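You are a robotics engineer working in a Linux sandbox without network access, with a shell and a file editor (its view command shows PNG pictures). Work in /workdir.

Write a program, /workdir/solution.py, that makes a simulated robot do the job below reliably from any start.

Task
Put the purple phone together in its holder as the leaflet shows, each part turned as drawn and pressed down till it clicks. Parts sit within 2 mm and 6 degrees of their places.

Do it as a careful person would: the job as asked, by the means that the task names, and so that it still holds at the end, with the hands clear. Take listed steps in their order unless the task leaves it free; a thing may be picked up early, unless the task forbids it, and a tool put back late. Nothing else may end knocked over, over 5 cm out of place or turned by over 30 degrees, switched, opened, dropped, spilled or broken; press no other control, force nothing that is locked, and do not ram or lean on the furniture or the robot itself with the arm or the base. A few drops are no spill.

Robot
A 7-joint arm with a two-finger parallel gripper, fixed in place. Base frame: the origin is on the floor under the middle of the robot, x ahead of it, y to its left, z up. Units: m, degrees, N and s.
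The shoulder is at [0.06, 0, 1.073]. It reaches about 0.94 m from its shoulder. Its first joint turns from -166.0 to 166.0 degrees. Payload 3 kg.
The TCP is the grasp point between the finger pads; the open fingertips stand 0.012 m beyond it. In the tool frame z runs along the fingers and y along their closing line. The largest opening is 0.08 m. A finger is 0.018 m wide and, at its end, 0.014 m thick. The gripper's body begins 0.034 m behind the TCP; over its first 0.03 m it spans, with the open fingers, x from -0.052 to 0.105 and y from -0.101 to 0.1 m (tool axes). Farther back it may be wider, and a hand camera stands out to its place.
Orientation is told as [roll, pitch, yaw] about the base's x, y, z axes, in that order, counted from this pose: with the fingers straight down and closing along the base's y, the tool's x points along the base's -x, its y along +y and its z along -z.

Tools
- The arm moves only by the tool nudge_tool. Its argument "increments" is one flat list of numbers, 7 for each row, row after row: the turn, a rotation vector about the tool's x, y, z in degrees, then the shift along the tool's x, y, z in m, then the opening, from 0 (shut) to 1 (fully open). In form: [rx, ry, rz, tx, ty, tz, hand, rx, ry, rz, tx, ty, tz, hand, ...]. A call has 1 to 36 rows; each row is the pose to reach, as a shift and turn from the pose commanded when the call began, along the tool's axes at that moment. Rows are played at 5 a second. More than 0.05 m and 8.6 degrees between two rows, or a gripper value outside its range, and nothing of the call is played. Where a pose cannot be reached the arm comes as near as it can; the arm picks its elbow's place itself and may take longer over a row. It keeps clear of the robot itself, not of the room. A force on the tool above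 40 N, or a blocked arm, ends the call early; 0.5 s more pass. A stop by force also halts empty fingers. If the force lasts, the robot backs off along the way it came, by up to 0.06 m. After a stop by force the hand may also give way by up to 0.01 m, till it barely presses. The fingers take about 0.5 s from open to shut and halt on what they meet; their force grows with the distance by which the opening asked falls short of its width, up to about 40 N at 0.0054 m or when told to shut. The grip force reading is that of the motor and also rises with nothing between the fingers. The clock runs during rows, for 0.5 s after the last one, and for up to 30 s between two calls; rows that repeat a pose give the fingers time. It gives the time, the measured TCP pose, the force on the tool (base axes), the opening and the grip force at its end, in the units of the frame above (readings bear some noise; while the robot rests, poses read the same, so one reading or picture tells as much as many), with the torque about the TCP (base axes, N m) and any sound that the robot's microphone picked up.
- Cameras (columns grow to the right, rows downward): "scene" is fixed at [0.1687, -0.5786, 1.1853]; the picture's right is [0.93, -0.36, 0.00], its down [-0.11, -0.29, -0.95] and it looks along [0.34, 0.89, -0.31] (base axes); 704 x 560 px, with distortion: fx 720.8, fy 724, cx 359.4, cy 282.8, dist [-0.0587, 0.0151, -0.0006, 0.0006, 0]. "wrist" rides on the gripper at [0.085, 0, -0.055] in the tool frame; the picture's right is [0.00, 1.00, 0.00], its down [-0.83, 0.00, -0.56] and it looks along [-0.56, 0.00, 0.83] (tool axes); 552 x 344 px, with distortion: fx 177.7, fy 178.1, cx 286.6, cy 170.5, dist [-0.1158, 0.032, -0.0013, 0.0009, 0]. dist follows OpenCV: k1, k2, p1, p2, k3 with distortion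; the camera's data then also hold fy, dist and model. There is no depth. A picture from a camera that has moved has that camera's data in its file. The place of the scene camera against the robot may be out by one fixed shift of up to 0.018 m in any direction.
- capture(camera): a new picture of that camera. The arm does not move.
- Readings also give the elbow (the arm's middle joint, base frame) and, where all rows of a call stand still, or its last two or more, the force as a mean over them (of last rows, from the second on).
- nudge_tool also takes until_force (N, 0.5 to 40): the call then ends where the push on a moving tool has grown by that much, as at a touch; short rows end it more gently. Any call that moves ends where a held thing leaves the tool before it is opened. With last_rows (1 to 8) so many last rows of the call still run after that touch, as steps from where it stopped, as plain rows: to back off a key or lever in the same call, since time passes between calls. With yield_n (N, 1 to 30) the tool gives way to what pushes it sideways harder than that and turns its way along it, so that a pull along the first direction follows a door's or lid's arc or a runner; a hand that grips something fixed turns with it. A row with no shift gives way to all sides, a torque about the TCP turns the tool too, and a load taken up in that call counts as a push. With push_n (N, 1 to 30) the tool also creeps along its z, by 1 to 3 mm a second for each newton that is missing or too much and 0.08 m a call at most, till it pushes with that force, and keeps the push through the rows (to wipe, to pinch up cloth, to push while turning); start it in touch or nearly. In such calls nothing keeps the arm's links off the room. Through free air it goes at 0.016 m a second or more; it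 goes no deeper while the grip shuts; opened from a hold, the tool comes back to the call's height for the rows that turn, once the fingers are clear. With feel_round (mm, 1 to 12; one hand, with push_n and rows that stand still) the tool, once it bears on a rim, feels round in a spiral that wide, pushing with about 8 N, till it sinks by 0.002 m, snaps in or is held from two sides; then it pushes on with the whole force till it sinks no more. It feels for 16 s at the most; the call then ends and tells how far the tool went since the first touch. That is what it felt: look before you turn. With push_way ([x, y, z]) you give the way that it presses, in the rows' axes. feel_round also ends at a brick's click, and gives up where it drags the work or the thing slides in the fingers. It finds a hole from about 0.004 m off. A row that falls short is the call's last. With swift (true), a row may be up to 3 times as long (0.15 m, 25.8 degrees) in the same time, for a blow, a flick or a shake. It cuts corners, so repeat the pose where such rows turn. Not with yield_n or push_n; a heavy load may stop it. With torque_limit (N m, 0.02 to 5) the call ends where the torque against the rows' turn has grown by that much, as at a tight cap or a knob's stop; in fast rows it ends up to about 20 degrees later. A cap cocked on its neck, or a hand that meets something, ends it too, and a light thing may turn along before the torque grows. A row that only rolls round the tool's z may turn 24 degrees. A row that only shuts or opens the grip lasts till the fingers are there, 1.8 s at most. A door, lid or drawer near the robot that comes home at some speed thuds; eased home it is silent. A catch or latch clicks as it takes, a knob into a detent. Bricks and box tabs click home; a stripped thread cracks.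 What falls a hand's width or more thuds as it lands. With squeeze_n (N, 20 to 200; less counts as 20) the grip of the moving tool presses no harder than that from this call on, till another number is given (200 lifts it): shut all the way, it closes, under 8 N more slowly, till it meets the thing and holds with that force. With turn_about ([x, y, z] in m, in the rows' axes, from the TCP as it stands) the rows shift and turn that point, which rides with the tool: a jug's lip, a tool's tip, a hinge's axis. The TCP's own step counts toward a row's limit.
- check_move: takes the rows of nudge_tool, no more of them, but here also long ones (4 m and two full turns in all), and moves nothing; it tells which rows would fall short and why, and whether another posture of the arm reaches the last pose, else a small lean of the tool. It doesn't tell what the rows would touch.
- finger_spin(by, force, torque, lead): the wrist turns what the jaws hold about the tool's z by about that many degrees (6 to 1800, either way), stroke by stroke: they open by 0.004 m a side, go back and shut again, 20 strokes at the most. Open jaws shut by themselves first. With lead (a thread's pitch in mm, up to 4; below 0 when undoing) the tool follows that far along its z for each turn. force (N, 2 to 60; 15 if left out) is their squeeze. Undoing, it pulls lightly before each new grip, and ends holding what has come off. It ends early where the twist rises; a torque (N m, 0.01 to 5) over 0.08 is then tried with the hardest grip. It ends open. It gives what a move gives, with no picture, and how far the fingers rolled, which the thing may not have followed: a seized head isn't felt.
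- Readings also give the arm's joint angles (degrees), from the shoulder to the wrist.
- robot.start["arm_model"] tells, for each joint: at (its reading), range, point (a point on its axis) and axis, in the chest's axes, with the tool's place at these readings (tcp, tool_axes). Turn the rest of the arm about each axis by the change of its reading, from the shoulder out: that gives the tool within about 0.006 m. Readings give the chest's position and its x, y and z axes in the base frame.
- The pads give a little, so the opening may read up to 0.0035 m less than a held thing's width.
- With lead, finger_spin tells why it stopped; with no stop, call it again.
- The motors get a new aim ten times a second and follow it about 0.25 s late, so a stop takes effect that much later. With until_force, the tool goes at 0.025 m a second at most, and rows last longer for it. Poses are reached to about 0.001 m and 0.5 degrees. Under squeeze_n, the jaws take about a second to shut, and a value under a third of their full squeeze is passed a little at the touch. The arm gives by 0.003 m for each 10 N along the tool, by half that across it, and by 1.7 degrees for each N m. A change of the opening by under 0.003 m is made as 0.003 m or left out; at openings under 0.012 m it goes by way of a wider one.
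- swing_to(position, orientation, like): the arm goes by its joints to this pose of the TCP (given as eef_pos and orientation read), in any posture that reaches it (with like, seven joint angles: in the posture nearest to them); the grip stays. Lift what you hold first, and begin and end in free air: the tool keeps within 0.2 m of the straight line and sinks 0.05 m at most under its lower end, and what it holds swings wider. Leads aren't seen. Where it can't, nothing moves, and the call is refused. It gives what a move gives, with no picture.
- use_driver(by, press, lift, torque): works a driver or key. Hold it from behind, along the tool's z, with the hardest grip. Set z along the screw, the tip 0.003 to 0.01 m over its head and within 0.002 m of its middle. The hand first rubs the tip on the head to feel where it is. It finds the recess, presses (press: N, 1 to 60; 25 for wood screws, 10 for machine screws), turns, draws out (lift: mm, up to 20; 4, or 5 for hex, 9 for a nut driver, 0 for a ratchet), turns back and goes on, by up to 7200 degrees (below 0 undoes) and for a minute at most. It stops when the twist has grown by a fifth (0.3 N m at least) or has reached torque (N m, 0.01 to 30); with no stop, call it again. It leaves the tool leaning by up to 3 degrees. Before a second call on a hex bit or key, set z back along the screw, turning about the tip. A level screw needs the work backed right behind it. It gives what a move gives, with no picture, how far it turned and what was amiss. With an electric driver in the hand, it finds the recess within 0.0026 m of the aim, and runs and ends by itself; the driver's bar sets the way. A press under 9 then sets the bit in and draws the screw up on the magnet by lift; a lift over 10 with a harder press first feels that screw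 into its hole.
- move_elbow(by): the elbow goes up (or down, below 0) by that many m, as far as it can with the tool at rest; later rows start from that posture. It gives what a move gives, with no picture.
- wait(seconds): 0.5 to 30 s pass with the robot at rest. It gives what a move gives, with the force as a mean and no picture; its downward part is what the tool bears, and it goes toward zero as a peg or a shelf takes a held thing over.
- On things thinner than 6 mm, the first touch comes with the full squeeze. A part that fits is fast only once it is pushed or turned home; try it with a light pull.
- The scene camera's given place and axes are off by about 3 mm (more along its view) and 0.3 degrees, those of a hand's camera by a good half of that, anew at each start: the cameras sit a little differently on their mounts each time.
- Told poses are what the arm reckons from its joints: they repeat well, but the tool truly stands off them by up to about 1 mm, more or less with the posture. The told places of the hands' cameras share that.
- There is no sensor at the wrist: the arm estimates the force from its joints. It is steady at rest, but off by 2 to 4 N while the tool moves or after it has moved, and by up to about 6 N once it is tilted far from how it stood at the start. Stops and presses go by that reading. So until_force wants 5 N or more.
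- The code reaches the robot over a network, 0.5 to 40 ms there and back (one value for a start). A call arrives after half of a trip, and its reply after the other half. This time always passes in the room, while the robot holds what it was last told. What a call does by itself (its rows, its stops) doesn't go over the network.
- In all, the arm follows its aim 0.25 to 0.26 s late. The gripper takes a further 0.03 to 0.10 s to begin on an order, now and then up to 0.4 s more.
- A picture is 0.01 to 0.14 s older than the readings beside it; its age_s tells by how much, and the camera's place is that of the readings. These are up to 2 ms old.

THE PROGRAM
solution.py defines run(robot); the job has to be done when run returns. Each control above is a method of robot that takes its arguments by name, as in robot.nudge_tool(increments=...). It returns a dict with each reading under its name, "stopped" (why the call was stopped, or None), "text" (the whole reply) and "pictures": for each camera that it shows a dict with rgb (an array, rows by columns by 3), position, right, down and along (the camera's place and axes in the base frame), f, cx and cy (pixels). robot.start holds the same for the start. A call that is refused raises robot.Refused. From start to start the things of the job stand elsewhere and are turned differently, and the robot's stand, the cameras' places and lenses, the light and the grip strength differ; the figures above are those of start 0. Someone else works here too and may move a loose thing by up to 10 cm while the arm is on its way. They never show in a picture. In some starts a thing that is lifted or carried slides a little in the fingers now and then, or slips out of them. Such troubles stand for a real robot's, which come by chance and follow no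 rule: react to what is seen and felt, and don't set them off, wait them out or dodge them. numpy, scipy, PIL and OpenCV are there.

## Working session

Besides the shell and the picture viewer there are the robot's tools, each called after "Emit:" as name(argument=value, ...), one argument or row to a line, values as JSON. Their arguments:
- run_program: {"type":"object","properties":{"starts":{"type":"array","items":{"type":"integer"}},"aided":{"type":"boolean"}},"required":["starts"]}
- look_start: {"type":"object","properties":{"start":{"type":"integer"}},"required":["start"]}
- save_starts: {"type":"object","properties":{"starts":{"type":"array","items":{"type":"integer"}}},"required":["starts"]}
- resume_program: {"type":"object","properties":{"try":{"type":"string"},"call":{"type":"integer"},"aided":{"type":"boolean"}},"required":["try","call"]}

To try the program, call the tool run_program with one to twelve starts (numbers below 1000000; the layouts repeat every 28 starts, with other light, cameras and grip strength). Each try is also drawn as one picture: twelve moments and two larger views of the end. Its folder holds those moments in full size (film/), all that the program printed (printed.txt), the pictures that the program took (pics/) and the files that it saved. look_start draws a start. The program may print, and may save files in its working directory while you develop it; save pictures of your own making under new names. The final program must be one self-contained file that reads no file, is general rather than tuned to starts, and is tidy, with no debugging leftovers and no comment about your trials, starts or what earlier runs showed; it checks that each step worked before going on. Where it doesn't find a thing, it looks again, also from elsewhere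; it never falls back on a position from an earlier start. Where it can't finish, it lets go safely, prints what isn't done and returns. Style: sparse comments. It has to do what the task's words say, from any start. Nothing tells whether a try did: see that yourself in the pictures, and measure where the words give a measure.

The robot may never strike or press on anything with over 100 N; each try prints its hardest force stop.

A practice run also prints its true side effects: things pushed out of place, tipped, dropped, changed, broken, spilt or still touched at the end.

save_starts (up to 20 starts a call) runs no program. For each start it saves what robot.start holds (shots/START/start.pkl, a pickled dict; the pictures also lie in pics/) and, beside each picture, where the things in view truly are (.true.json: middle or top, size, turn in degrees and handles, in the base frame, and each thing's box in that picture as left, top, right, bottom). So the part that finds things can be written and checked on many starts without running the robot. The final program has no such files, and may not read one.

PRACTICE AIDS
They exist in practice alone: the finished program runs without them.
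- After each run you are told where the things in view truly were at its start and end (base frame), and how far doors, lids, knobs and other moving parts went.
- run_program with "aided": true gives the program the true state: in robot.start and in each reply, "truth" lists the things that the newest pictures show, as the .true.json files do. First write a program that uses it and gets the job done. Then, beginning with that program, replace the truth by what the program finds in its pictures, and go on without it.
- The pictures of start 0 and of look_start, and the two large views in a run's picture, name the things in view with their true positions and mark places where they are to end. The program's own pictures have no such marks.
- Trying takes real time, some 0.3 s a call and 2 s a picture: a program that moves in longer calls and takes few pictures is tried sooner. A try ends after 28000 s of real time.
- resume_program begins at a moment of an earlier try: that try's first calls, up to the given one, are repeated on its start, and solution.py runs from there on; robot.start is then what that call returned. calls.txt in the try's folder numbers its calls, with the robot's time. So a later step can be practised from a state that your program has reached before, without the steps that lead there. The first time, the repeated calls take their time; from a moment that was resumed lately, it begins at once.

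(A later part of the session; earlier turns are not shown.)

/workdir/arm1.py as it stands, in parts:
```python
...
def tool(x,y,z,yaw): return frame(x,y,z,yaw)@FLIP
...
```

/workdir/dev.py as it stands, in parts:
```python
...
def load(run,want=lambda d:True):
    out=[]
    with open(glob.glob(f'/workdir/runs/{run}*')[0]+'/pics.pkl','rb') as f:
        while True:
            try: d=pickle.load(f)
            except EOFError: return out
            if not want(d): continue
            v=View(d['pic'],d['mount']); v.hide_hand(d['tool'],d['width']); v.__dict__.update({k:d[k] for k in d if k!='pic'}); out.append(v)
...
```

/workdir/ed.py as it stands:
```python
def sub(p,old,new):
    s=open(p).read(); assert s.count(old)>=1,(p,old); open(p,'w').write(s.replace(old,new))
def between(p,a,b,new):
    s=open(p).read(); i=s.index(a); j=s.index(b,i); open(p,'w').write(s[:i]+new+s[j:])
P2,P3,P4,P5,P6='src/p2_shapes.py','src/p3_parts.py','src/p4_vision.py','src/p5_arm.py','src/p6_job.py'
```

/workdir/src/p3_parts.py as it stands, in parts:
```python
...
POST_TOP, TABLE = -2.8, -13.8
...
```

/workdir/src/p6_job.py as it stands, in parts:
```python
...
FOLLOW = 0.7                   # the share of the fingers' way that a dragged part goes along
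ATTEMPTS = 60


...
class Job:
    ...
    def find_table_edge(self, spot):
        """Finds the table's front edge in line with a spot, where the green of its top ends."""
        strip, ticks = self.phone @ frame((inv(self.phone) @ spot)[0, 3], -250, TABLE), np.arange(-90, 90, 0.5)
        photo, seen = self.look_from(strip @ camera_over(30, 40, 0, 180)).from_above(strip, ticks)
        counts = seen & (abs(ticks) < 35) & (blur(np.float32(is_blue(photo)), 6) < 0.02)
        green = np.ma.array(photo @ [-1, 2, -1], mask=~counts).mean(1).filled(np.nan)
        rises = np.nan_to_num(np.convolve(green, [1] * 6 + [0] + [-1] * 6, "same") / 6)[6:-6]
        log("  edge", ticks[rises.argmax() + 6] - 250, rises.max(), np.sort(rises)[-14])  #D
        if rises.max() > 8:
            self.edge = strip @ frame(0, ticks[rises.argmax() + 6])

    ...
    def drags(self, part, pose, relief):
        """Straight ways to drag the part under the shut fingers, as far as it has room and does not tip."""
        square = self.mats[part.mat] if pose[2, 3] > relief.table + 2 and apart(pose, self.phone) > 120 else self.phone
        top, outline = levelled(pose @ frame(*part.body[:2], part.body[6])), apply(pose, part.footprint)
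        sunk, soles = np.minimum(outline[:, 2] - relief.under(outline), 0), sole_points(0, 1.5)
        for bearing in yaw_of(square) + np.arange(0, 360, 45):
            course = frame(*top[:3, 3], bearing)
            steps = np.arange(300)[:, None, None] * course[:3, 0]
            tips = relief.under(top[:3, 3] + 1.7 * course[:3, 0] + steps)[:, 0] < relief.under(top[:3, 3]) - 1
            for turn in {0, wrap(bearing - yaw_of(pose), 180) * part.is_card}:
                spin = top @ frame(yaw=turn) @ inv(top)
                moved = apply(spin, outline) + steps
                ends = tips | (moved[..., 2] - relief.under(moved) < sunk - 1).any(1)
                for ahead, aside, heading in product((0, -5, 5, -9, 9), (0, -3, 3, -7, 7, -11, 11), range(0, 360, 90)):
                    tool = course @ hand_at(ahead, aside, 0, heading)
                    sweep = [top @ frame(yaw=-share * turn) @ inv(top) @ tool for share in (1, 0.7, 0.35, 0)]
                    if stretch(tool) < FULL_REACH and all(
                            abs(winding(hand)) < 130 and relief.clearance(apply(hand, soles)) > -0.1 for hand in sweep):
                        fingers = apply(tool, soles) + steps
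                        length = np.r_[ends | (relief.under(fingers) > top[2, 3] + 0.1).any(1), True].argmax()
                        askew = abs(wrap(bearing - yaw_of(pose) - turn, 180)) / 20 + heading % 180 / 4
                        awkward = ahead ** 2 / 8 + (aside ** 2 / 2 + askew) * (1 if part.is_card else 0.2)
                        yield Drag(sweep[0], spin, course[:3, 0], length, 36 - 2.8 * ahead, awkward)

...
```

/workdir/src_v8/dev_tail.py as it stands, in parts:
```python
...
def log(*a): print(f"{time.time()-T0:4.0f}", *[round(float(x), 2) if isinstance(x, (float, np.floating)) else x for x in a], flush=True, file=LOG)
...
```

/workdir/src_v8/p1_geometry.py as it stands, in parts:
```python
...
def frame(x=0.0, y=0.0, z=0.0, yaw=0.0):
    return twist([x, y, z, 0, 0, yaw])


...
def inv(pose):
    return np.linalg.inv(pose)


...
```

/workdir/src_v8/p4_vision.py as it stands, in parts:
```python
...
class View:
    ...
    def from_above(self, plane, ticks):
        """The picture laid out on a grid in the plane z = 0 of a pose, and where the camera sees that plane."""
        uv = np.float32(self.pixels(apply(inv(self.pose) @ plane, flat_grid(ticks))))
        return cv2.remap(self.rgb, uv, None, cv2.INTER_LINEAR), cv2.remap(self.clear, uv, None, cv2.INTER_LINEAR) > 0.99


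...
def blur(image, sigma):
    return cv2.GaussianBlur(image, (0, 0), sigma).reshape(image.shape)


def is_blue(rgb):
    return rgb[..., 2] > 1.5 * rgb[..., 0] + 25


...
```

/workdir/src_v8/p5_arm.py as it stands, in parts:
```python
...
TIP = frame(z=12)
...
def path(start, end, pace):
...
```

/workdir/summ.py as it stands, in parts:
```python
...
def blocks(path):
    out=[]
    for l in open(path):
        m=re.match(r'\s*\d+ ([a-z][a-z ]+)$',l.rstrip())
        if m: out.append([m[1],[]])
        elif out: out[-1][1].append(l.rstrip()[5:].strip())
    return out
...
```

Emit:
run_program(
  starts=[141,144,148,150,146,152],
  aided=true,
)

```text
start 141: the program ran to its end; ended at 2172 s after 1131 calls; force stops 2, the hardest at 40 N; side effects: ph sim on the floor; picture: runs/067_start141/film.png
truly, at the start (base frame, m): phone chassis middle [0.473, 0.526, 0.755], turned -95.0 degrees; logic board middle [0.567, 0.517, 0.753], turned -95.0 degrees; port board middle [0.652, 0.13, 0.753], turned -86.0 degrees; selfie camera middle [0.656, 0.076, 0.753], turned -86.0 degrees; ear speaker middle [0.66, 0.022, 0.753], turned -86.0 degrees; headphone module middle [0.665, -0.032, 0.753], turned -86.0 degrees; speaker block middle [0.602, 0.126, 0.754], turned -86.0 degrees; coin motor middle [0.606, 0.072, 0.753], turned -86.0 degrees; wide camera middle [0.611, 0.018, 0.753], turned -86.0 degrees; zoom camera middle [0.615, -0.036, 0.753], turned -86.0 degrees; square shield middle [0.55, 0.122, 0.752], turned -86.0 degrees; long shield middle [0.555, 0.068, 0.752], turned -86.0 degrees; micro sim middle [0.559, 0.014, 0.751], turned -86.0 degrees; memory card middle [0.563, -0.04, 0.751], turned -86.0 degrees; link board middle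 [0.498, 0.118, 0.752], turned -86.0 degrees; pouch battery middle [0.716, 0.108, 0.753], turned -86.0 degrees
truly, at the end (base frame, m): phone chassis middle [0.625, 0.31, 0.758], turned -90.0 degrees; port board middle [0.652, 0.128, 0.753], turned -85.0 degrees; selfie camera middle [0.657, 0.074, 0.753], turned -85.0 degrees; ear speaker middle [0.661, 0.021, 0.753], turned -85.0 degrees; headphone module middle [0.665, -0.033, 0.753], turned -85.0 degrees; speaker block middle [0.602, 0.124, 0.754], turned -85.0 degrees; coin motor middle [0.607, 0.07, 0.753], turned -85.0 degrees; wide camera middle [0.611, 0.017, 0.753], turned -85.0 degrees; zoom camera middle [0.615, -0.037, 0.753], turned -85.0 degrees; square shield middle [0.551, 0.12, 0.752], turned -85.0 degrees; long shield middle [0.555, 0.066, 0.752], turned -85.0 degrees; memory card middle [0.387, 0.171, 0.74], turned 0.0 degrees; pouch battery middle [0.717, 0.11, 0.753], turned -84.0 degrees; charging coil middle [0.725, -0.001, 0.752], turned -85.0 degrees; antenna cover middle [0.503, 0.062, 0.754], turned 5.0 degrees; back shell middle [0.662, 0.508, 0.754], turned -95.0 degrees

start 144: the program ran to its end; ended at 956 s after 569 calls; force stops 0; side effects: none; picture: runs/067_start144/film.png
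truly, at the start (base frame, m): phone chassis middle [-0.002, 0.665, 0.755], turned -37.0 degrees; logic board middle [0.054, 0.74, 0.753], turned -37.0 degrees; port board middle [0.342, 0.496, 0.753], turned -57.0 degrees; selfie camera middle [0.371, 0.451, 0.753], turned -57.0 degrees; ear speaker middle [0.4, 0.406, 0.753], turned -57.0 degrees; headphone module middle [0.43, 0.36, 0.753], turned -57.0 degrees; speaker block middle [0.3, 0.469, 0.754], turned -57.0 degrees; coin motor middle [0.329, 0.424, 0.753], turned -57.0 degrees; wide camera middle [0.358, 0.378, 0.753], turned -57.0 degrees; zoom camera middle [0.388, 0.333, 0.753], turned -57.0 degrees; square shield middle [0.256, 0.441, 0.752], turned -57.0 degrees; long shield middle [0.285, 0.395, 0.752], turned -57.0 degrees; micro sim middle [0.315, 0.35, 0.751], turned -57.0 degrees; memory card middle [0.344, 0.305, 0.751], turned -57.0 degrees; link board middle [0.212, 0.412, 0.752], turned -57.0 degrees; pouch battery middle [0.408, 0.507, 0.753], turned -57.0 degrees
truly, at the end (base frame, m): phone chassis middle [0.222, 0.59, 0.758], turned -45.0 degrees; logic board middle [0.22, 0.593, 0.758], turned -45.0 degrees; port board middle [0.342, 0.497, 0.753], turned -57.0 degrees; selfie camera middle [0.371, 0.452, 0.753], turned -57.0 degrees; ear speaker middle [0.4, 0.407, 0.753], turned -57.0 degrees; headphone module middle [0.429, 0.361, 0.753], turned -57.0 degrees; speaker block middle [0.3, 0.47, 0.754], turned -57.0 degrees; coin motor middle [0.329, 0.425, 0.753], turned -57.0 degrees; wide camera middle [0.358, 0.38, 0.753], turned -57.0 degrees; zoom camera middle [0.387, 0.334, 0.753], turned -57.0 degrees; square shield middle [0.256, 0.442, 0.752], turned -57.0 degrees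; long shield middle [0.285, 0.397, 0.752], turned -57.0 degrees; micro sim middle [0.216, 0.567, 0.76], turned -45.0 degrees; memory card middle [0.229, 0.554, 0.76], turned -45.0 degrees; link board middle [0.212, 0.414, 0.752], turned -57.0 degrees; pouch battery middle [0.408, 0.508, 0.753], turned -57.0 degrees

start 148: the program ran to its end; ended at 1416 s after 776 calls; force stops 0; side effects: ph sim on the floor; picture: runs/067_start148/film.png
truly, at the start (base frame, m): phone chassis middle [0.004, 0.651, 0.755], turned -36.0 degrees; logic board middle [0.058, 0.728, 0.753], turned -36.0 degrees; port board middle [0.352, 0.504, 0.753], turned -54.0 degrees; selfie camera middle [0.384, 0.461, 0.753], turned -54.0 degrees; ear speaker middle [0.416, 0.418, 0.753], turned -54.0 degrees; headphone module middle [0.448, 0.374, 0.753], turned -54.0 degrees; speaker block middle [0.312, 0.475, 0.754], turned -54.0 degrees; coin motor middle [0.344, 0.431, 0.753], turned -54.0 degrees; wide camera middle [0.376, 0.388, 0.753], turned -54.0 degrees; zoom camera middle [0.408, 0.344, 0.753], turned -54.0 degrees; square shield middle [0.27, 0.444, 0.752], turned -54.0 degrees; long shield middle [0.302, 0.4, 0.752], turned -54.0 degrees; micro sim middle [0.334, 0.357, 0.751], turned -54.0 degrees; memory card middle [0.366, 0.314, 0.751], turned -54.0 degrees; link board middle [0.228, 0.413, 0.752], turned -54.0 degrees; pouch battery middle [0.418, 0.52, 0.753], turned -54.0 degrees
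truly, at the end (base frame, m): phone chassis middle [0.222, 0.59, 0.758], turned -45.0 degrees; logic board middle [0.22, 0.593, 0.758], turned -45.0 degrees; port board middle [0.352, 0.506, 0.753], turned -54.0 degrees; selfie camera middle [0.384, 0.462, 0.753], turned -54.0 degrees; ear speaker middle [0.416, 0.419, 0.753], turned -54.0 degrees; headphone module middle [0.448, 0.375, 0.753], turned -54.0 degrees; speaker block middle [0.312, 0.476, 0.754], turned -54.0 degrees; coin motor middle [0.343, 0.433, 0.753], turned -54.0 degrees; wide camera middle [0.375, 0.389, 0.753], turned -54.0 degrees; zoom camera middle [0.407, 0.346, 0.753], turned -54.0 degrees; square shield middle [0.27, 0.445, 0.752], turned -54.0 degrees; long shield middle [0.302, 0.402, 0.752], turned -54.0 degrees; memory card middle [0.229, 0.554, 0.76], turned -46.0 degrees; link board middle [0.228, 0.415, 0.752], turned -54.0 degrees; pouch battery middle [0.417, 0.521, 0.753], turned -54.0 degrees; charging coil middle [0.482, 0.434, 0.752], turned -54.0 degrees

start 150: the program ran to its end; ended at 1059 s after 635 calls; force stops 0; side effects: none; picture: runs/067_start150/film.png
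truly, at the start (base frame, m): phone chassis middle [0.477, 0.511, 0.755], turned -93.0 degrees; logic board middle [0.571, 0.507, 0.753], turned -93.0 degrees; port board middle [0.639, 0.172, 0.753], turned -85.0 degrees; selfie camera middle [0.643, 0.118, 0.753], turned -85.0 degrees; ear speaker middle [0.648, 0.065, 0.753], turned -85.0 degrees; headphone module middle [0.653, 0.011, 0.753], turned -85.0 degrees; speaker block middle [0.589, 0.168, 0.754], turned -85.0 degrees; coin motor middle [0.594, 0.114, 0.753], turned -85.0 degrees; wide camera middle [0.598, 0.06, 0.753], turned -85.0 degrees; zoom camera middle [0.603, 0.007, 0.753], turned -85.0 degrees; square shield middle [0.537, 0.163, 0.752], turned -85.0 degrees; long shield middle [0.542, 0.11, 0.752], turned -85.0 degrees; micro sim middle [0.546, 0.056, 0.751], turned -85.0 degrees; memory card middle [0.551, 0.002, 0.751], turned -85.0 degrees; link board middle [0.485, 0.159, 0.752], turned -85.0 degrees; pouch battery middle [0.703, 0.151, 0.753], turned -85.0 degrees
truly, at the end (base frame, m): phone chassis middle [0.625, 0.309, 0.758], turned -90.0 degrees; logic board middle [0.625, 0.313, 0.758], turned -90.0 degrees; port board middle [0.638, 0.172, 0.753], turned -85.0 degrees; selfie camera middle [0.643, 0.119, 0.753], turned -85.0 degrees; ear speaker middle [0.648, 0.065, 0.753], turned -85.0 degrees; headphone module middle [0.652, 0.011, 0.753], turned -85.0 degrees; speaker block middle [0.589, 0.168, 0.754], turned -85.0 degrees; coin motor middle [0.593, 0.114, 0.753], turned -85.0 degrees; wide camera middle [0.598, 0.061, 0.753], turned -85.0 degrees; zoom camera middle [0.603, 0.007, 0.753], turned -85.0 degrees; square shield middle [0.537, 0.164, 0.752], turned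 -85.0 degrees; long shield middle [0.541, 0.11, 0.752], turned -85.0 degrees; micro sim middle [0.604, 0.298, 0.76], turned -90.0 degrees; memory card middle [0.604, 0.279, 0.76], turned -93.0 degrees; link board middle [0.485, 0.159, 0.752], turned -85.0 degrees; pouch battery middle [0.702, 0.151, 0.753], turned -85.0 degrees

start 146: the program ran to its end; ended at 973 s after 526 calls; force stops 0; side effects: none; picture: runs/067_start146/film.png
truly, at the start (base frame, m): phone chassis middle [0.02, 0.676, 0.755], turned -45.0 degrees; logic board middle [0.087, 0.742, 0.753], turned -45.0 degrees; port board middle [0.379, 0.507, 0.753], turned -45.0 degrees; selfie camera middle [0.417, 0.469, 0.753], turned -45.0 degrees; ear speaker middle [0.455, 0.431, 0.753], turned -45.0 degrees; headphone module middle [0.494, 0.393, 0.753], turned -45.0 degrees; speaker block middle [0.344, 0.471, 0.754], turned -45.0 degrees; coin motor middle [0.382, 0.433, 0.753], turned -45.0 degrees; wide camera middle [0.42, 0.395, 0.753], turned -45.0 degrees; zoom camera middle [0.459, 0.357, 0.753], turned -45.0 degrees; square shield middle [0.307, 0.434, 0.752], turned -45.0 degrees; long shield middle [0.345, 0.396, 0.752], turned -45.0 degrees; micro sim middle [0.384, 0.358, 0.751], turned -45.0 degrees; memory card middle [0.422, 0.32, 0.751], turned -45.0 degrees; link board middle [0.27, 0.397, 0.752], turned -45.0 degrees; pouch battery middle [0.442, 0.532, 0.753], turned -45.0 degrees
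truly, at the end (base frame, m): phone chassis middle [0.258, 0.626, 0.758], turned -45.0 degrees; logic board middle [0.255, 0.628, 0.758], turned -45.0 degrees; port board middle [0.38, 0.505, 0.753], turned -45.0 degrees; selfie camera middle [0.419, 0.467, 0.753], turned -45.0 degrees; ear speaker middle [0.457, 0.429, 0.753], turned -45.0 degrees; headphone module middle [0.496, 0.391, 0.753], turned -45.0 degrees; speaker block middle [0.345, 0.47, 0.754], turned -45.0 degrees; coin motor middle [0.384, 0.432, 0.753], turned -45.0 degrees; wide camera middle [0.422, 0.394, 0.753], turned -45.0 degrees; zoom camera middle [0.46, 0.356, 0.753], turned -45.0 degrees; square shield middle [0.309, 0.433, 0.752], turned -45.0 degrees; long shield middle [0.347, 0.395, 0.752], turned -45.0 degrees; micro sim middle [0.463, 0.318, 0.743], turned -45.0 degrees; memory card middle [0.265, 0.59, 0.76], turned -45.0 degrees; link board middle [0.272, 0.396, 0.752], turned -45.0 degrees; pouch battery middle [0.443, 0.53, 0.753], turned -45.0 degrees

start 152: the program ran to its end; ended at 835 s after 515 calls; force stops 1, the hardest at 40 N; side effects: none; picture: runs/067_start152/film.png
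truly, at the start (base frame, m): phone chassis middle [0.449, 0.548, 0.755], turned -84.0 degrees; logic board middle [0.543, 0.557, 0.753], turned -84.0 degrees; port board middle [0.562, 0.174, 0.753], turned -90.0 degrees; selfie camera middle [0.562, 0.12, 0.753], turned -90.0 degrees; ear speaker middle [0.562, 0.066, 0.753], turned -90.0 degrees; headphone module middle [0.562, 0.012, 0.753], turned -90.0 degrees; speaker block middle [0.512, 0.174, 0.754], turned -90.0 degrees; coin motor middle [0.512, 0.12, 0.753], turned -90.0 degrees; wide camera middle [0.512, 0.066, 0.753], turned -90.0 degrees; zoom camera middle [0.512, 0.012, 0.753], turned -90.0 degrees; square shield middle [0.46, 0.174, 0.752], turned -90.0 degrees; long shield middle [0.46, 0.12, 0.752], turned -90.0 degrees; micro sim middle [0.46, 0.066, 0.751], turned -90.0 degrees; memory card middle [0.46, 0.012, 0.751], turned -90.0 degrees; link board middle [0.408, 0.174, 0.752], turned -90.0 degrees; pouch battery middle [0.624, 0.147, 0.753], turned -90.0 degrees
truly, at the end (base frame, m): phone chassis middle [0.575, 0.36, 0.758], turned -90.0 degrees; logic board middle [0.575, 0.364, 0.758], turned -90.0 degrees; port board middle [0.562, 0.173, 0.753], turned -89.0 degrees; selfie camera middle [0.563, 0.119, 0.753], turned -89.0 degrees; ear speaker middle [0.563, 0.065, 0.753], turned -89.0 degrees; headphone module middle [0.564, 0.011, 0.753], turned -89.0 degrees; speaker block middle [0.512, 0.173, 0.754], turned -89.0 degrees; coin motor middle [0.513, 0.119, 0.753], turned -89.0 degrees; wide camera middle [0.513, 0.065, 0.753], turned -89.0 degrees; zoom camera middle [0.514, 0.011, 0.753], turned -89.0 degrees; square shield middle [0.46, 0.172, 0.752], turned -89.0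 degrees; long shield middle [0.461, 0.118, 0.752], turned -89.0 degrees; micro sim middle [0.554, 0.348, 0.76], turned -92.0 degrees; memory card middle [0.554, 0.33, 0.76], turned -90.0 degrees; link board middle [0.408, 0.172, 0.752], turned -89.0 degrees; pouch battery middle [0.625, 0.147, 0.753], turned -89.0 degrees
```

```bash
cd /workdir; python3 summ.py 067
```

```text
== runs/067_start141
memory c inj@143 -109 -13 y9 t0 +211 slid@1 0 -0 y-18 t0 +224 slid@2 1 -0 y-2 t0 +225 slid@2 3 -0 y1 t0 +216 slid@4 1 -0 y0 t0 +228 slid@1 0 -0 y-0 t0 +213t7 g3.5 nodown 40N +134 g3.1 nodown +123 g3.1 nodown +99 g3.1 nodown +84 g3.1 nodown +71 g3.1 nodown +57 -0t77 -0t63 g3.1 nodown +42t11 -0t78 -0t116 -9 -11 g3.5 nodown +27 -0t78 -0t118 -14 -0t77 -4t128 -18 -4 -0t40 -25t180 GIVEUP
micro si inj@217 -44 -10 y4 t0 +219 slid@-10 1 -0 y4 t0 +236 40N slid@-20 3 -0 y5 t0 +198 slid@-28 1 -0 y3 t0 +222 slid@-12 2 -0 y0 t0 +206 slid@-18 1 -0 y-3 t0 +197 slid@-28 1 -0 y-4 t0 +204 slid@-71 425 -743 y-11 t0 -0t75 -0t70 -0t104 -0t62 -0t100 -0t100 -0t72 -0t101 -36t7 slid@133 309 -755 y-16 t0 -56t7 -37 -0t78 -0t119 -2t90 -18t180 -0t100 slid@134 309 -754 y-16 t0 -69t13 noroom -40t7 -0t104 -0t115 -2t90 -0t114 -0t25 g3.2 notheld@277 395 -753 y-11 t0 -34t13 -0t75 -0t122 GIVEUP
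== runs/067_start144
memory c inj@277 -88 -12 y-12 t0 +233 slid@-13 1 -1 y-1 t0 +253 slid@-6 0 -1 y-1 t0 +238 slid@-3 0 -1 y0 t0 +240 slid@-2 -0 -0 y0 t0 +237 g3.1 noclick
micro si inj@76 -97 -15 y-11 t0 +178 slid@1 -0 -1 y-1 t0 +194 slid@-0 1 -1 y22 t0 +202 slid@-1 -0 -1 y5 t0 +201 slid@-0 -0 -1 y0 t0 +197 slid@-1 -0 -1 y0 t0 +185 slid@-0 -0 -0 y0 t0 +184 g3.1 CLICK
== runs/067_start146
memory c inj@332 -99 -3 y0 t0 +211 g3.1U gave CLICK
micro si inj@197 -75 -11 y0 t0 +216 slid@-11 2 -0 y-1 t0 +233 slid@12 1 -0 y-1 t0 +234 slid@-11 1 -0 y-0 t0 +233 slid@-13 2 -0 y1 t0 +234 slid@-12 1 -0 y3 t0 +222 slid@-31 1 -0 y-0 t0 +214 slid@-29 0 -0 y1 t0 +202 slid@-13 0 -0 y-6 t0 +211 slid@-18 1 -0 y-6 t0 +206 slid@-27 1 -0 y-2 t0 +199 slid@8 9 -0 y0 t0 +227 slid@-11 0 -0 y-1 t0 +231 slid@-6 0 -0 y-0 t0 +214 slid@-1 -0 -0 y-0 t0 GIVEUP
== runs/067_start148
memory c inj@286 -69 -11 y-9 t0 +229 slid@-8 -0 -0 y0 t0 +255 slid@-4 -0 -0 y-0 t0 +241 slid@-1 -0 -1 y-0 t0 +239 slid@-0 -0 -1 y1 t0 +238 g3.1 CLICK
micro si inj@11 -60 -14 y0 t0 +137 slid@0 -0 -0 y-0 t0 +184 slid@-0 -0 -0 y12 t0 +183 slid@-3 -1 -0 y0 t0 +188 slid@-0 -0 -0 y0 t0 +185 slid@-1 0 -0 y-1 t0 +186 slid@-0 1 -0 y-1 t2 +159 slid@152 251 -740 y6 t180 -0t86 -0t94 -0t99 -0t50 -0t85 -0t39 -39 slid@17 -621 -756 y-120 t180 -81 g3.1 notheld@70 -534 -754 y-129 t180 -41t10 -0t100 -0t62 -0t82 -3t157 g3.1 notheld@70 -534 -754 y-129 t180 -10t10 -0t100 -0t90 -0t82 -4t152 notfound GIVEUP
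== runs/067_start150
chassis SLIP@-145 -107 1 y-1 t8 +204t9 g3.9 back9(0 -0 2 y-0 t0) SLIP@-0 -0 2 y-0 t0 +119 g6.6U gave noclick
memory c inj@119 -66 -12 y3 t0 +216 slid@-14 1 -1 y34 t0 +243 slid@1 -0 -1 y-34 t0 +218 slid@0 0 -1 y-9 t0 +222 slid@-0 0 -1 y-1 t0 +220 g3.1 CLICK
micro si inj@68 -73 -15 y48 t0 +183 slid@1 1 -1 y-6 t0 +201 slid@3 1 -1 y-0 t0 +199 slid@-0 0 -1 y-0 t0 +199 slid@2 0 -1 y-0 t0 +202 slid@0 1 -1 y-0 t0 +193 slid@0 0 -1 y-1 t0 +192 g3.1 back0(-0 -0 -1 y-0 t0) CLICK
== runs/067_start152
logic bo SLIP@-117 -20 -0 y3 t10 +131t10 g3.6 back-5(-0 -0 1 y0 t0) CLICK
memory c inj@115 -86 -14 y-0 t0 +204 slid@-2 -0 -0 y9 t0 +228 slid@-1 -1 -0 y-0 t0 +228 slid@-0 -0 -0 y-0 t0 +224 slid@-0 -0 -0 y-0 t0 +227 slid@-0 -0 -0 y-0 t0 +216 g3.1 40N back0(3 0 -0 y1 t0) CLICK
micro si inj@164 -86 -11 y-0 t0 +176 slid@0 -0 -0 y-0 t0 +176 g3.1 CLICK
```

```bash
cd /workdir; f(){ awk "/$2\$/{f=1} /$3\$/{f=0} f" runs/067_start$1/log.txt | grep -E 'drag|slid|edge|free|felt|TROUBLE|>>|weighed' | cut -c1-170 | head -$4; echo; }; f 148 "micro sim" zzz 32; f 141 "memory card" "micro sim" 36
```

```text
 289    >> INJECTED: the held thing left the tool None [] [-1.2, 1.1, 1.3] [26.7, 50.3, 48.4, 113.1, -55.5, 43.9, -25.9]
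 289   TROUBLE INJECTED: the held thing left the tool T<11.6 -60.5 -14.6 y0 t0>
 318   weighed 1.37 0.0 T<-0.1 -0.5 -1.1 y1 t0>
 321   edge -239.0 18.71 2.14
 322   drag 392.41 18 0.0 7.58 [ 0. -1.]
 329   slid to [ 11.68 -78.05 -13.8   -0.86] T<0.7 -0.1 -0.8 y-0 t0>
 351   weighed 1.84 0.0 T<0.4 -0.8 -1.1 y0 t0>
 354   edge -239.0 18.66 2.58
 360   drag 161.0 161 -88.95 0.0 [ 0. -1.]
 369   slid to [  11.92 -113.34  -13.8   -90.  ] T<-0.5 -0.3 -0.8 y12 t0>
 385   weighed 1.83 0.0 T<1.1 0.3 -1.1 y0 t0>
 387   edge -239.0 18.03 2.61
 391   drag 126.0 126 -11.96 0.0 [ 0. -1.]
 399   slid to [  11.15 -147.83  -13.8   -90.  ] T<-3.2 -1.6 -0.8 y0 t0>
 416   weighed 1.88 0.0 T<0.4 0.2 -1.1 y-0 t0>
 418   edge -239.0 19.44 2.11
 425   drag 94.0 94 -0.35 0.0 [ 0. -1.]
 434   slid to [   9.33 -180.23  -13.8   -90.  ] T<-0.9 -0.5 -0.8 y0 t0>
 451   weighed 1.85 0.0 T<1.1 0.6 -1.1 y-0 t0>
 453   edge -239.0 20.33 7.71
 459   drag 59.0 59 -0.35 0.0 [ 0. -1.]
 469   slid to [   8.31 -214.24  -13.8   -90.  ] T<-1.0 0.6 -0.8 y-1 t0>
 483   weighed 1.86 0.0 T<0.4 1.1 -1.1 y-1 t0>
 485   edge -239.0 18.73 6.79
 489   drag 26.0 26 0.13 0.0 [ 0. -1.]
 497   slid to [   7.79 -238.86  -13.8   -90.  ] T<-0.2 1.1 -0.8 y-1 t2>
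 512   weighed 1.59 0.0 T<0.9 0.8 -1.2 y-4 t4>
 514    >> None thud, thud [] [0.4, -0.9, 1.7] [35.9, 36.0, 49.0, 136.1, -57.5, 32.0, -2.9]
 515   edge -239.0 19.53 2.74
 517   drag 304.2 14 -33.85 0.0 [-0.71 -0.71]
 522   slid to [  -0.15 -249.    -13.72 -135.  ] T<152.1 251.3 -740.9 y6 t180>
 535   weighed 0.0 85.82 T<-36.8 268.1 -735.9 y46 t180>

 123    >> INJECTED: the held thing left the tool None [] [-1.6, -1.7, -0.7] [12.3, 29.0, 12.4, 129.5, -15.4, 22.7, -54.5]
 123   TROUBLE INJECTED: the held thing left the tool T<143.7 -109.0 -13.9 y9 t0>
 150   weighed 2.11 0.0 T<0.1 1.4 -0.4 y-0 t0>
 152   edge -239.0 21.87 2.66
 155   drag 243.62 128 80.99 3.12 [-0. -1.]
 162   slid to [ 143.81 -132.34  -13.8    90.  ] T<1.4 0.1 -0.1 y-18 t0>
 174   weighed 2.24 0.0 T<0.6 0.4 -0.4 y0 t0>
 176   edge -239.5 23.68 3.4
 181   drag 206.22 107 18.27 3.12 [-0. -1.]
 188   slid to [ 143.93 -153.67  -13.8    90.  ] T<2.7 1.2 -0.1 y-2 t0>
 204   weighed 2.25 0.0 T<0.8 0.1 -0.4 y0 t0>
 206   edge -239.0 21.02 3.19
 209   drag 90.2 87 0.0 0.12 [-0. -1.]
 217   slid to [ 142.75 -187.75  -13.8    87.61] T<2.7 3.2 -0.1 y1 t0>
 237   weighed 2.16 0.0 T<1.1 -0.0 -0.4 y0 t0>
 239   edge -239.5 23.65 13.12
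 243   drag 53.1 52 -0.0 0.06 [-0. -1.]
 252   slid to [ 139.63 -222.02  -13.8    88.78] T<4.0 1.1 -0.1 y0 t0>
 267   weighed 2.28 0.0 T<1.1 0.5 -0.4 y-1 t0>
 269   edge -239.5 24.92 13.38
 273   drag 19.0 19 0.54 0.0 [-0. -1.]
 279   slid to [ 139.09 -238.1   -13.8    90.  ] T<1.1 0.5 -0.1 y-0 t0>
 303   weighed 2.13 6.96 T<0.5 0.1 -0.5 y0 t0>
 306   edge -231.0 17.25 7.34
 306   free grip [  -7.32    0.13   -2.84   10.35    3.5  -179.54] 11 3.53 False 
 311   felt 1.99 False
 311   TROUBLE the fingers do not get down beside the memory card T<138.6 -237.0 -13.9 y90 t0>
 311    >> stopped in row 1: the force on the tool passed its limit at  None [] [-1.3, -0.4, -0.1] [-36.8, 34.8, 48.0, 150.8, -81.2, 25.6, -93.9]
 342   weighed 1.34 0.0 T<0.4 -0.1 -0.7 y1 t0>
 345   edge -230.5 18.07 8.51
 345   free grip [ -7.71   0.    -2.4    0.    -0.   180.  ] 11 3.1 False 
 350   felt 2.13 False
 350   TROUBLE the fingers do not get down beside the memory card T<138.6 -237.0 -13.9 y90 t0>
 374   weighed 1.23 0.0 T<0.5 0.1 -0.5 y-0 t0>
 376   edge -230.5 18.43 8.87
 376   free grip [ -7.71   0.    -2.4    0.    -0.   180.  ] 11 3.1 False 
```

```bash
cd /workdir; f(){ awk "/$2\$/{f=1} /$3\$/{f=0} f" runs/067_start$1/log.txt | grep -E 'drag|slid|>>|small' | cut -c1-150 | head -$4; echo; }; f 141 "micro sim" zzz 24; f 146 "micro sim" zzz 44
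```

```text
 727    >> INJECTED: the held thing left the tool None [] [-0.4, -0.1, -0.7] [-41.4, 35.1, 45.3, 135.9, -55.6, 29.7, -44.7]
 731 small [0.7863563299179077, 0.7966614365577698] [264.47 -11.15  -2.8    4.44] 0.54
 746   drag 160.0 160 0.29 0.0 [1.   0.08]
 757   slid to [253.72 -42.42 -10.8    4.44] T<-10.9 1.2 -0.1 y4 t0>
 761 small [0.7796677350997925, 0.7896535396575928] [265.02 -10.39  -2.8    4.46] 0.52
 770   drag 135.0 135 -3.03 0.0 [1.   0.08]
 780    >> stopped in row 10: the force on the tool passed its limit at None [] [-1.1, -0.4, 0.3] [-44.9, 45.3, 44.5, 124.9, -60.0, 35.2, -49.8]
 781   slid to [278.21 -40.26 -10.8    4.46] T<-20.2 3.8 -0.1 y5 t0>
 784 small [0.7857920527458191, 0.7953845858573914] [264.6  -11.48  -2.8    4.51] 0.53
 801   drag 275.38 119 -5.25 4.5 [1.   0.08]
 812   slid to [293.93 -36.28 -10.8    4.51] T<-28.1 1.4 -0.1 y3 t0>
 815 small [0.7861644625663757, 0.796338677406311] [265.09 -10.9   -2.8    4.49] 0.52
 826   drag 112.0 112 -3.63 0.0 [1.   0.08]
 839   slid to [300.94 -35.17 -10.8    4.49] T<-12.0 2.0 -0.1 y0 t0>
 842 small [0.7862011790275574, 0.7964891195297241] [265.41 -11.07  -2.8    4.49] 0.54
 852   drag 213.75 90 -0.64 4.5 [1.   0.08]
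 865   slid to [324.28 -32.25 -10.8    4.49] T<-18.4 1.6 -0.1 y-3 t0>
 868 small [0.7872341275215149, 0.7962477207183838] [262.68 -11.71  -2.8    4.21] 0.53
 880   drag 169.12 69 2.8 4.5 [1.   0.07]
 890   slid to [341.11 -30.39 -10.8    4.21] T<-28.3 1.4 -0.1 y-4 t0>
 893 small [0.7828109860420227, 0.7930852174758911] [266.35 -11.09  -2.8    4.47] 0.53
 905   drag 167.6 66 0.0 4.73 [1.   0.08]
 915    >> None thud, thud, thud [] [-1.4, 0.3, 2.2] [-54.2, 47.1, 45.7, 123.1, -61.3, 37.0, -58.4]
 916   slid to [348.46 -29.33 -10.8   -0.04] T<-71.6 425.2 -743.1 y-11 t0>

 182    >> INJECTED: the held thing left the tool None [] [1.4, -0.3, 0.1] [32.7, 33.2, 28.2, 127.0, -34.7, 27.6, -46.8]
 186 small [0.8114709258079529, 0.8213191032409668] [251.17 -45.69  -2.8    0.45] 0.59
 213   drag 164.0 164 0.09 0.0 [1.   0.01]
 224   slid to [232.93 -76.04 -10.8    0.45] T<-11.1 2.0 -0.2 y-1 t0>
 229 small [0.8071211576461792, 0.8161320090293884] [251.54 -45.63  -2.8    0.44] 0.61
 247   drag 79.91 79 -0.0 0.04 [-1.   -0.01]
 258   slid to [184.99 -75.16 -10.8   -0.3 ] T<12.8 1.0 -0.2 y-1 t0>
 261 small [0.8091861009597778, 0.8194979429244995] [251.03 -45.39  -2.8    0.4 ] 0.59
 276   drag 163.0 163 1.67 0.0 [1.   0.01]
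 288   slid to [233.5  -74.16 -10.8    0.4 ] T<-11.7 1.5 -0.2 y-0 t0>
 293 small [0.8129570484161377, 0.8224257230758667] [251.24 -45.58  -2.8    0.41] 0.59
 313   drag 140.0 140 0.63 0.0 [1.   0.01]
 325   slid to [257.52 -73.38 -10.8    0.41] T<-13.1 2.2 -0.2 y1 t0>
 329 small [0.8106333613395691, 0.8207025527954102] [251.5  -45.46  -2.8    0.45] 0.6
 347   drag 118.0 118 -0.79 0.0 [1.   0.01]
 357   slid to [279.9  -72.29 -10.8    0.45] T<-12.1 1.9 -0.2 y3 t0>
 362 small [0.8084923028945923, 0.8180505037307739] [251.94 -45.48  -2.8    0.44] 0.59
 374   drag 224.38 95 -2.31 4.5 [1.   0.01]
 384   slid to [303.19 -71.16 -10.8    0.44] T<-31.2 1.0 -0.2 y-0 t0>
 387 small [0.8081686496734619, 0.8170561790466309] [252.57 -45.82  -2.8    0.42] 0.58
 398   drag 219.45 92 0.0 4.55 [1.   0.01]
 408   slid to [307.79 -70.55 -10.8   -0.61] T<-29.5 0.5 -0.2 y1 t0>
 414 small [0.808383047580719, 0.8182839751243591] [252.37 -45.52  -2.8    0.48] 0.57
 429   drag 203.79 85 0.0 4.53 [1.   0.01]
 441   slid to [313.59 -69.74 -10.8   -0.02] T<-13.3 0.8 -0.2 y-6 t0>
 446 small [0.8049915432929993, 0.8146051168441772] [252.58 -45.45  -2.8    0.46] 0.59
 461   drag 156.38 63 6.21 4.5 [1.   0.01]
 472   slid to [335.71 -69.23 -10.8    0.46] T<-18.5 1.9 -0.2 y-6 t0>
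 476 small [0.8114586472511292, 0.8208085894584656] [252.64 -45.48  -2.8    0.5 ] 0.59
 489   drag 120.25 46 6.66 4.5 [1.   0.01]
 499   slid to [352.91 -67.58 -10.8    0.5 ] T<-27.9 1.1 -0.2 y-2 t0>
 504 small [0.8097203373908997, 0.8196757435798645] [252.8  -45.54  -2.8    0.5 ] 0.6
 515   drag 318.52 18 -0.0 2.42 [-0.7  -0.71]
 524   slid to [311.67 -79.89 -10.8   -2.84] T<8.7 9.3 -0.2 y0 t0>
 528 small [0.8090234398841858, 0.8189506530761719] [252.72 -45.22  -2.8    0.51] 0.58
 538   drag 43.0 43 3.67 0.0 [1.   0.01]
 549   slid to [355.95 -71.68 -10.8    0.51] T<-11.1 0.8 -0.2 y-1 t0>
 553 small [0.8092934489250183, 0.8182777762413025] [253.38 -45.29  -2.8    0.5 ] 0.56
 564   drag 19.0 19 1.59 0.0 [1.   0.01]
 573   slid to [363.57 -71.29 -10.8    0.5 ] T<-6.0 0.4 -0.2 y-0 t0>
 576 small [0.8065962791442871, 0.8159981369972229] [253.26 -45.25  -2.8    0.5 ] 0.53
 587   drag 8.0 8 0.02 0.0 [1.   0.01]
 593   slid to [364.44 -70.87 -10.8    0.5 ] T<-1.2 -0.0 -0.2 y-0 t0>
```

```bash
cd /workdir; cat sim.py; cat > t45.py <<'E'
from dev import *
for s in (141,144,148,150,152):
    out=[]
    for v in load(f'067_start{s}',lambda d:'find_table_edge' in d['tag']):
        x=(inv(v.phone)@v.tool@TIP)[0,3]+55
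        strip,ticks=v.phone@frame(x,-250,TABLE),np.arange(-90,90,.5)
        photo,seen=v.from_above(strip,ticks); r=[]
        for mode in (0,1):
            counts=seen&(abs(ticks)<(35,45)[mode])&(blur(np.float32(is_blue(photo)),6)<.02)
            if mode: counts&=abs(ticks)>11
            green=np.ma.array(photo@[-1,2,-1],mask=~counts).mean(1).filled(np.nan)
            rises=np.nan_to_num(np.convolve(green,[1]*6+[0]+[-1]*6,'same')/6)[6:-6]
            r+=[ticks[rises.argmax()+6]-250,round(rises.max())]
        out.append((round(x),*map(float,r)))
    print(s,out)
E
python3 t45.py
```

```text
# offline drag planner test: sim.py zone n
from dev import *
import os
zone,n=sys.argv[1],int(sys.argv[2]); verbose=len(sys.argv)>3
if not os.path.exists('tmp/lay.pkl'):
    L=[]
    for r in sorted(glob.glob('runs/06[013]*')):
        with open(r+'/pics.pkl','rb') as f:
            try:
                for k in range(16): d=pickle.load(f)
            except EOFError: pass
        if len(d['mats'])==2: L.append((d['phone'],d['mats']))
    pickle.dump(L,open('tmp/lay.pkl','wb'))
L=pickle.load(open('tmp/lay.pkl','rb')); rng=np.random.default_rng(1)
if not verbose: log=lambda *a: None
import dev
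if not verbose: dev.log=log
res=[]
for k in range(n):
    class V: phone,mats=L[rng.integers(len(L))]
    name=['memory card','micro sim'][k%2]; part=PART[name]; J=job(V,name); J.edge=J.phone@frame(0,-239.5,TABLE); R=J.relief()
    while True:
        if zone=='mat': pose=J.mats['small']@frame(rng.uniform(-105,105),rng.uniform(-90,0),-8,rng.uniform(-180,180))
        if zone=='post': pose=J.post(part)@frame(rng.normal(0,12),rng.normal(0,14),-8,rng.normal(0,30))
        if zone=='table': pose=J.phone@frame(rng.uniform(0,150),rng.uniform(-130,-50),TABLE,rng.normal(0,25))
        if zone=='gap': pose=J.phone@frame(rng.uniform(100,150),rng.uniform(-50,0),TABLE,rng.normal(0,25))
        if zone=='plate': pose=J.phone@frame(rng.uniform(0,100),rng.uniform(-50,-20),-7.8,rng.normal(0,25))
        u=R.under(apply(pose,part.footprint))
        if np.abs(u-pose[2,3]).max()<0.3: break
    t0=time.time(); out='LONG'; aw=[]; p0=pose
    for a in range(25):
        est=pose@frame(*rng.normal(0,.3,2),0,rng.normal(0,.7))
        g=J.free_grip(part,est,R)
        if g is not None: out='ok'; break
        try: d,dist=J.choose_drag(part,est,R)
        except Trouble: out='NOROOM'; break
        f=rng.uniform(.45,.75) if pose[2,3]>R.table+2 and zone!='plate' else rng.uniform(.85,.98)
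        pose=frame(*d.direction*f*dist)@pose@frame(yaw=0.85*yaw_of(d.spin)); aw.append(round(d.awkward))
        if R.under(pose[:3,3])<pose[2,3]-1: out='FELL'; break
    res.append((out,a,max(aw,default=0))); print(out,a,aw,xyz(inv(J.phone)@p0)[[0,1,3]].round(),xyz(inv(J.phone)@pose)[[0,1,3]].round(),'%.1fs'%((time.time()-t0)/(a+1)),flush=True)
print(zone,{o:sum(r[0]==o for r in res) for o in('ok','LONG','NOROOM','FELL')},np.mean([r[1] for r in res]))
141 [(144, -239.0, 22.0, -239.0, 22.0), (144, -239.5, 24.0, -239.5, 24.0), (143, -239.0, 21.0, -239.0, 21.0), (139, -239.5, 24.0, -239.5, 23.0), (139, -239.5, 25.0, -239.5, 24.0), (139, -231.0, 17.0, -239.5, 22.0), (138, -230.5, 18.0, -239.5, 22.0), (139, -230.5, 18.0, -239.5, 24.0), (139, -230.5, 18.0, -239.5, 22.0), (139, -231.0, 18.0, -239.5, 22.0), (139, -230.5, 18.0, -239.5, 23.0), (139, -231.0, 17.0, -239.5, 21.0), (138, -230.0, 16.0, -239.0, 20.0)]
144 [(77, -239.5, 22.0, -239.5, 23.0), (52, -239.0, 21.0, -239.5, 22.0), (54, -239.5, 22.0, -239.5, 23.0), (53, -239.5, 22.0, -239.5, 23.0), (53, -239.5, 20.0, -239.5, 21.0), (52, -240.0, 21.0, -239.5, 23.0), (52, -239.5, 16.0, -239.5, 21.0)]
148 [(12, -239.0, 19.0, -239.0, 19.0), (13, -239.0, 19.0, -239.0, 19.0), (11, -239.0, 18.0, -239.0, 18.0), (9, -239.0, 19.0, -239.0, 20.0), (8, -239.0, 20.0, -239.0, 21.0), (7, -239.0, 19.0, -239.0, 19.0), (10, -239.0, 20.0, -239.0, 20.0)]
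150 [(69, -239.0, 26.0, -239.0, 25.0), (69, -239.0, 28.0, -239.0, 27.0), (69, -239.0, 25.0, -239.0, 24.0), (68, -239.5, 27.0, -239.5, 26.0), (68, -239.5, 25.0, -239.5, 24.0), (67, -239.5, 32.0, -239.0, 25.0), (67, -239.5, 31.0, -239.0, 26.0)]
152 [(116, -239.5, 23.0, -239.5, 22.0), (115, -239.5, 22.0, -239.5, 22.0), (115, -239.5, 23.0, -239.5, 23.0), (114, -239.0, 23.0, -239.0, 23.0), (114, -239.5, 22.0, -239.5, 22.0), (114, -239.0, 17.0, -239.0, 20.0)]
```

```bash
cd /workdir; cat > tmp/e.py <<'E'
from ed import *
sub(P6,'counts = seen & (abs(ticks) < 35) & (blur','counts = seen & (abs(abs(ticks) - 28) < 17) & (blur')
sub(P6,'"""Finds the table\'s front edge in line with a spot, where the green of its top ends."""','"""Finds the table\'s front edge, where the green of its top ends, on either side of a spot."""')
sub(P6,'top[:3, 3] + 1.7 * course[:3, 0]','top[:3, 3] + 2.6 * course[:3, 0]')
sub(P6,'''                for ahead, aside, heading in product((0, -5, 5, -9, 9), (0, -3, 3, -7, 7, -11, 11), range(0, 360, 90)):
''','''                for ahead, aside, heading in DRAG_STANCES:
''')
sub(P6,'ATTEMPTS = 60\n','DRAG_STANCES = list(product((0, -5, 5, -9, 9), (0, -3, 3, -7, 7, -11, 11), range(0, 360, 90)))\nATTEMPTS = 60\n')
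sub(P6,'awkward = ahead ** 2 / 8 + (aside ** 2 / 2 + askew) * (1 if part.is_card else 0.2)','awkward = ahead ** 2 / 8 + (2 * aside ** 2 + askew if part.is_card else aside ** 2 / 10)')
E
PYTHONPATH=. python3 tmp/e.py; (timeout 500 python3 sim.py post 16 > tmp/s1.txt &  timeout 500 python3 sim.py mat 14 > tmp/s2.txt & timeout 500 python3 sim.py table 8 > tmp/s3.txt; wait); cat tmp/s[123].txt; nproc
```

```text
ok 5 [4, 22, 0, 2, 0] [314. -83. -90.] [327. -84.  -8.] 2.6s
ok 10 [11, 4, 0, 0, 0, 0, 0, 0, 0, 0] [ 287. -141.   23.] [ 356. -170.   -3.] 2.7s
ok 5 [0, 0, 0, 0, 0] [ 298. -100.   -4.] [ 344. -100.   -0.] 2.6s
ok 16 [40, 41, 23, 12, 40, 2, 0, 0, 0, 0, 0, 0, 0, 0, 0, 0] [ 238. -100.   -8.] [ 321. -122.  -10.] 2.6s
ok 9 [4, 0, 0, 0, 0, 0, 0, 0, 0] [ 323. -146.   11.] [ 356. -164.   -4.] 2.8s
ok 11 [4, 3, 0, 0, 0, 0, 0, 0, 0, 0, 0] [292. -85. -17.] [337. -94.   6.] 3.2s
ok 7 [6, 0, 0, 0, 0, 0, 0] [ 313. -139.  -28.] [ 345. -154.   -1.] 3.3s
ok 8 [3, 4, 3, 0, 0, 0, 0, 2] [253. -62.  26.] [333. -46.   6.] 1.8s
ok 5 [0, 0, 0, 0, 0] [ 304. -156.   23.] [ 343. -156.   -1.] 2.1s
ok 13 [3, 3, 0, 0, 3, 6, 0, 0, 0, 0, 0, 0, 0] [ 228. -101.  -25.] [ 321. -121.   -9.] 1.9s
ok 9 [0, 4, 2, 0, 5, 0, 0, 0, 0] [282. -73.   6.] [ 338. -102.    5.] 1.9s
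ok 8 [7, 0, 0, 0, 0, 0, 0, 0] [ 275. -118.  -33.] [ 343. -100.    1.] 1.8s
ok 4 [10, 3, 0, 0] [ 326. -137.  -82.] [ 344. -137.   -1.] 1.5s
ok 12 [18, 0, 0, 0, 18, 0, 0, 0, 0, 0, 0, 0] [ 264. -134.  -18.] [ 349. -140.   -1.] 1.8s
ok 4 [0, 2, 0, 0] [348. -36.   8.] [377. -38.   5.] 1.9s
ok 23 [7, 3, 0, 0, 0, 0, 0, 2, 0, 0, 0, 0, 0, 0, 0, 0, 0, 0, 0, 0, 0, 0, 0] [281. -52.  18.] [ 371.   18. -176.] 2.1s
post {'ok': 16, 'LONG': 0, 'NOROOM': 0, 'FELL': 0} 9.3125
ok 5 [3, 0, 0, 0, 0] [ 307. -118.  153.] [ 322. -120.  171.] 3.0s
ok 12 [19, 3, 0, 0, 0, 0, 0, 0, 0, 0, 0, 0] [ 202. -138.  165.] [ 357. -155.  175.] 2.6s
ok 6 [0, 0, 0, 0, 0, 0] [ 308. -116.  119.] [ 361. -124. -179.] 2.8s
ok 6 [0, 0, 3, 0, 0, 0] [200. -67.  71.] [143. -74.   0.] 2.6s
ok 9 [0, 2, 2, 0, 0, 0, 0, 0, 0] [210. -84.   5.] [144. -85.  -4.] 3.0s
ok 5 [0, 0, 0, 0, 0] [316. -79. -49.] [360. -79.  -1.] 2.8s
ok 8 [0, 0, 0, 0, 0, 0, 0, 0] [187. -91.  21.] [144. -87.  -4.] 3.0s
ok 12 [21, 6, 4, 0, 0, 0, 0, 0, 0, 0, 0, 0] [ 206. -115. -146.] [ 338.  -96. -175.] 2.8s
ok 10 [0, 0, 0, 0, 0, 0, 0, 0, 0, 0] [ 265. -102.  -95.] [ 361. -105.   -5.] 1.9s
ok 6 [0, 0, 0, 0, 0, 0] [ 310. -146.  116.] [ 349. -147.  177.] 2.2s
ok 10 [0, 0, 0, 0, 0, 0, 0, 0, 0, 0] [ 189.  -94. -102.] [ 344.  -95. -180.] 2.0s
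ok 10 [0, 4, 0, 0, 0, 0, 0, 0, 0, 0] [156. -93. 141.] [105. -93. 170.] 1.9s
ok 5 [0, 0, 0, 0, 0] [307. -96. 110.] [ 339. -111. -175.] 2.1s
ok 5 [0, 0, 0, 0, 0] [ 278. -142.  -69.] [ 339. -149.   -7.] 1.8s
mat {'ok': 14, 'LONG': 0, 'NOROOM': 0, 'FELL': 0} 7.785714285714286
ok 8 [0, 0, 0, 0, 0, 0, 0, 0] [ 47. -96. -13.] [  47. -238.  -89.] 3.4s
ok 6 [4, 0, 0, 0, 0, 0] [ 39. -63.  -2.] [  39. -239.  -90.] 3.3s
ok 5 [0, 0, 0, 0, 0] [  88. -128.   22.] [  88. -238.   89.] 3.3s
ok 8 [34, 11, 0, 0, 0, 0, 0, 0] [ 95. -65.  30.] [  64. -238.   90.] 2.9s
ok 5 [0, 0, 0, 0, 0] [  32. -119.   -1.] [  32. -238.  -89.] 3.3s
ok 6 [0, 0, 0, 0, 0, 0] [ 57. -99.  -1.] [  57. -239.  -89.] 3.7s
ok 6 [0, 0, 2, 0, 0, 0] [110. -82.   9.] [  86. -238.   91.] 3.9s
ok 6 [3, 0, 0, 0, 0, 0] [119. -76. -50.] [ 119. -237.  -89.] 3.8s
table {'ok': 8, 'LONG': 0, 'NOROOM': 0, 'FELL': 0} 6.25
2
```

```bash
cd /workdir; cat > t46.py <<'E'
from summ import *
import os
n=0
for d in sorted(glob.glob('runs/04[28]_*')+glob.glob('runs/055_*')+glob.glob('runs/066_*')):
    if not os.path.exists(d+'/log.txt'): continue
    for name,L in blocks(d+'/log.txt'):
        s=[l for l in L if l.startswith('search')][:1]; n+=1
        if not s: print(d,name,'nosearch'); continue
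        v=[float(x) for x in re.findall(r'-?\d+\.?\d*',s[0])]
        r=[l for l in L if l.startswith('refine')][:1]
        rs=float(r[0].split(']')[1].split()[0]) if r else -1
        if np.hypot(v[0],v[1])>4.5 or v[4]<.5 or rs<.16: print(d[5:],name,s[0],rs)
print(n)
E
python3 t46.py
```

```text
042_start34 logic board search [-0.96  1.93  0.   -0.  ] 0.48 0.52
042_start40 logic board search [0.   1.93 0.   0.  ] 0.48 0.48
042_start40 back shell search [0.   2.58 0.   0.  ] 0.71 0.15
042_start60 logic board search [-0.96  1.93  0.    0.  ] 0.47 0.39
048_start60 ear speaker search [-1. -1.  0. -0.] 0.97 0.09
runs/055_start86 pouch battery nosearch
066_start117 back shell search [-0.    1.29  0.    0.  ] 0.95 0.15
066_start118 chassis search [-1.29  5.16  0.   -0.  ] 0.94 0.32
066_start118 logic board search [-1.93  4.82  0.    0.  ] 0.79 0.46
066_start118 back shell search [-1.29  3.88  0.    0.  ] 0.95 0.15
066_start123 back shell search [0.   2.58 0.   0.  ] 0.95 0.13
914
```

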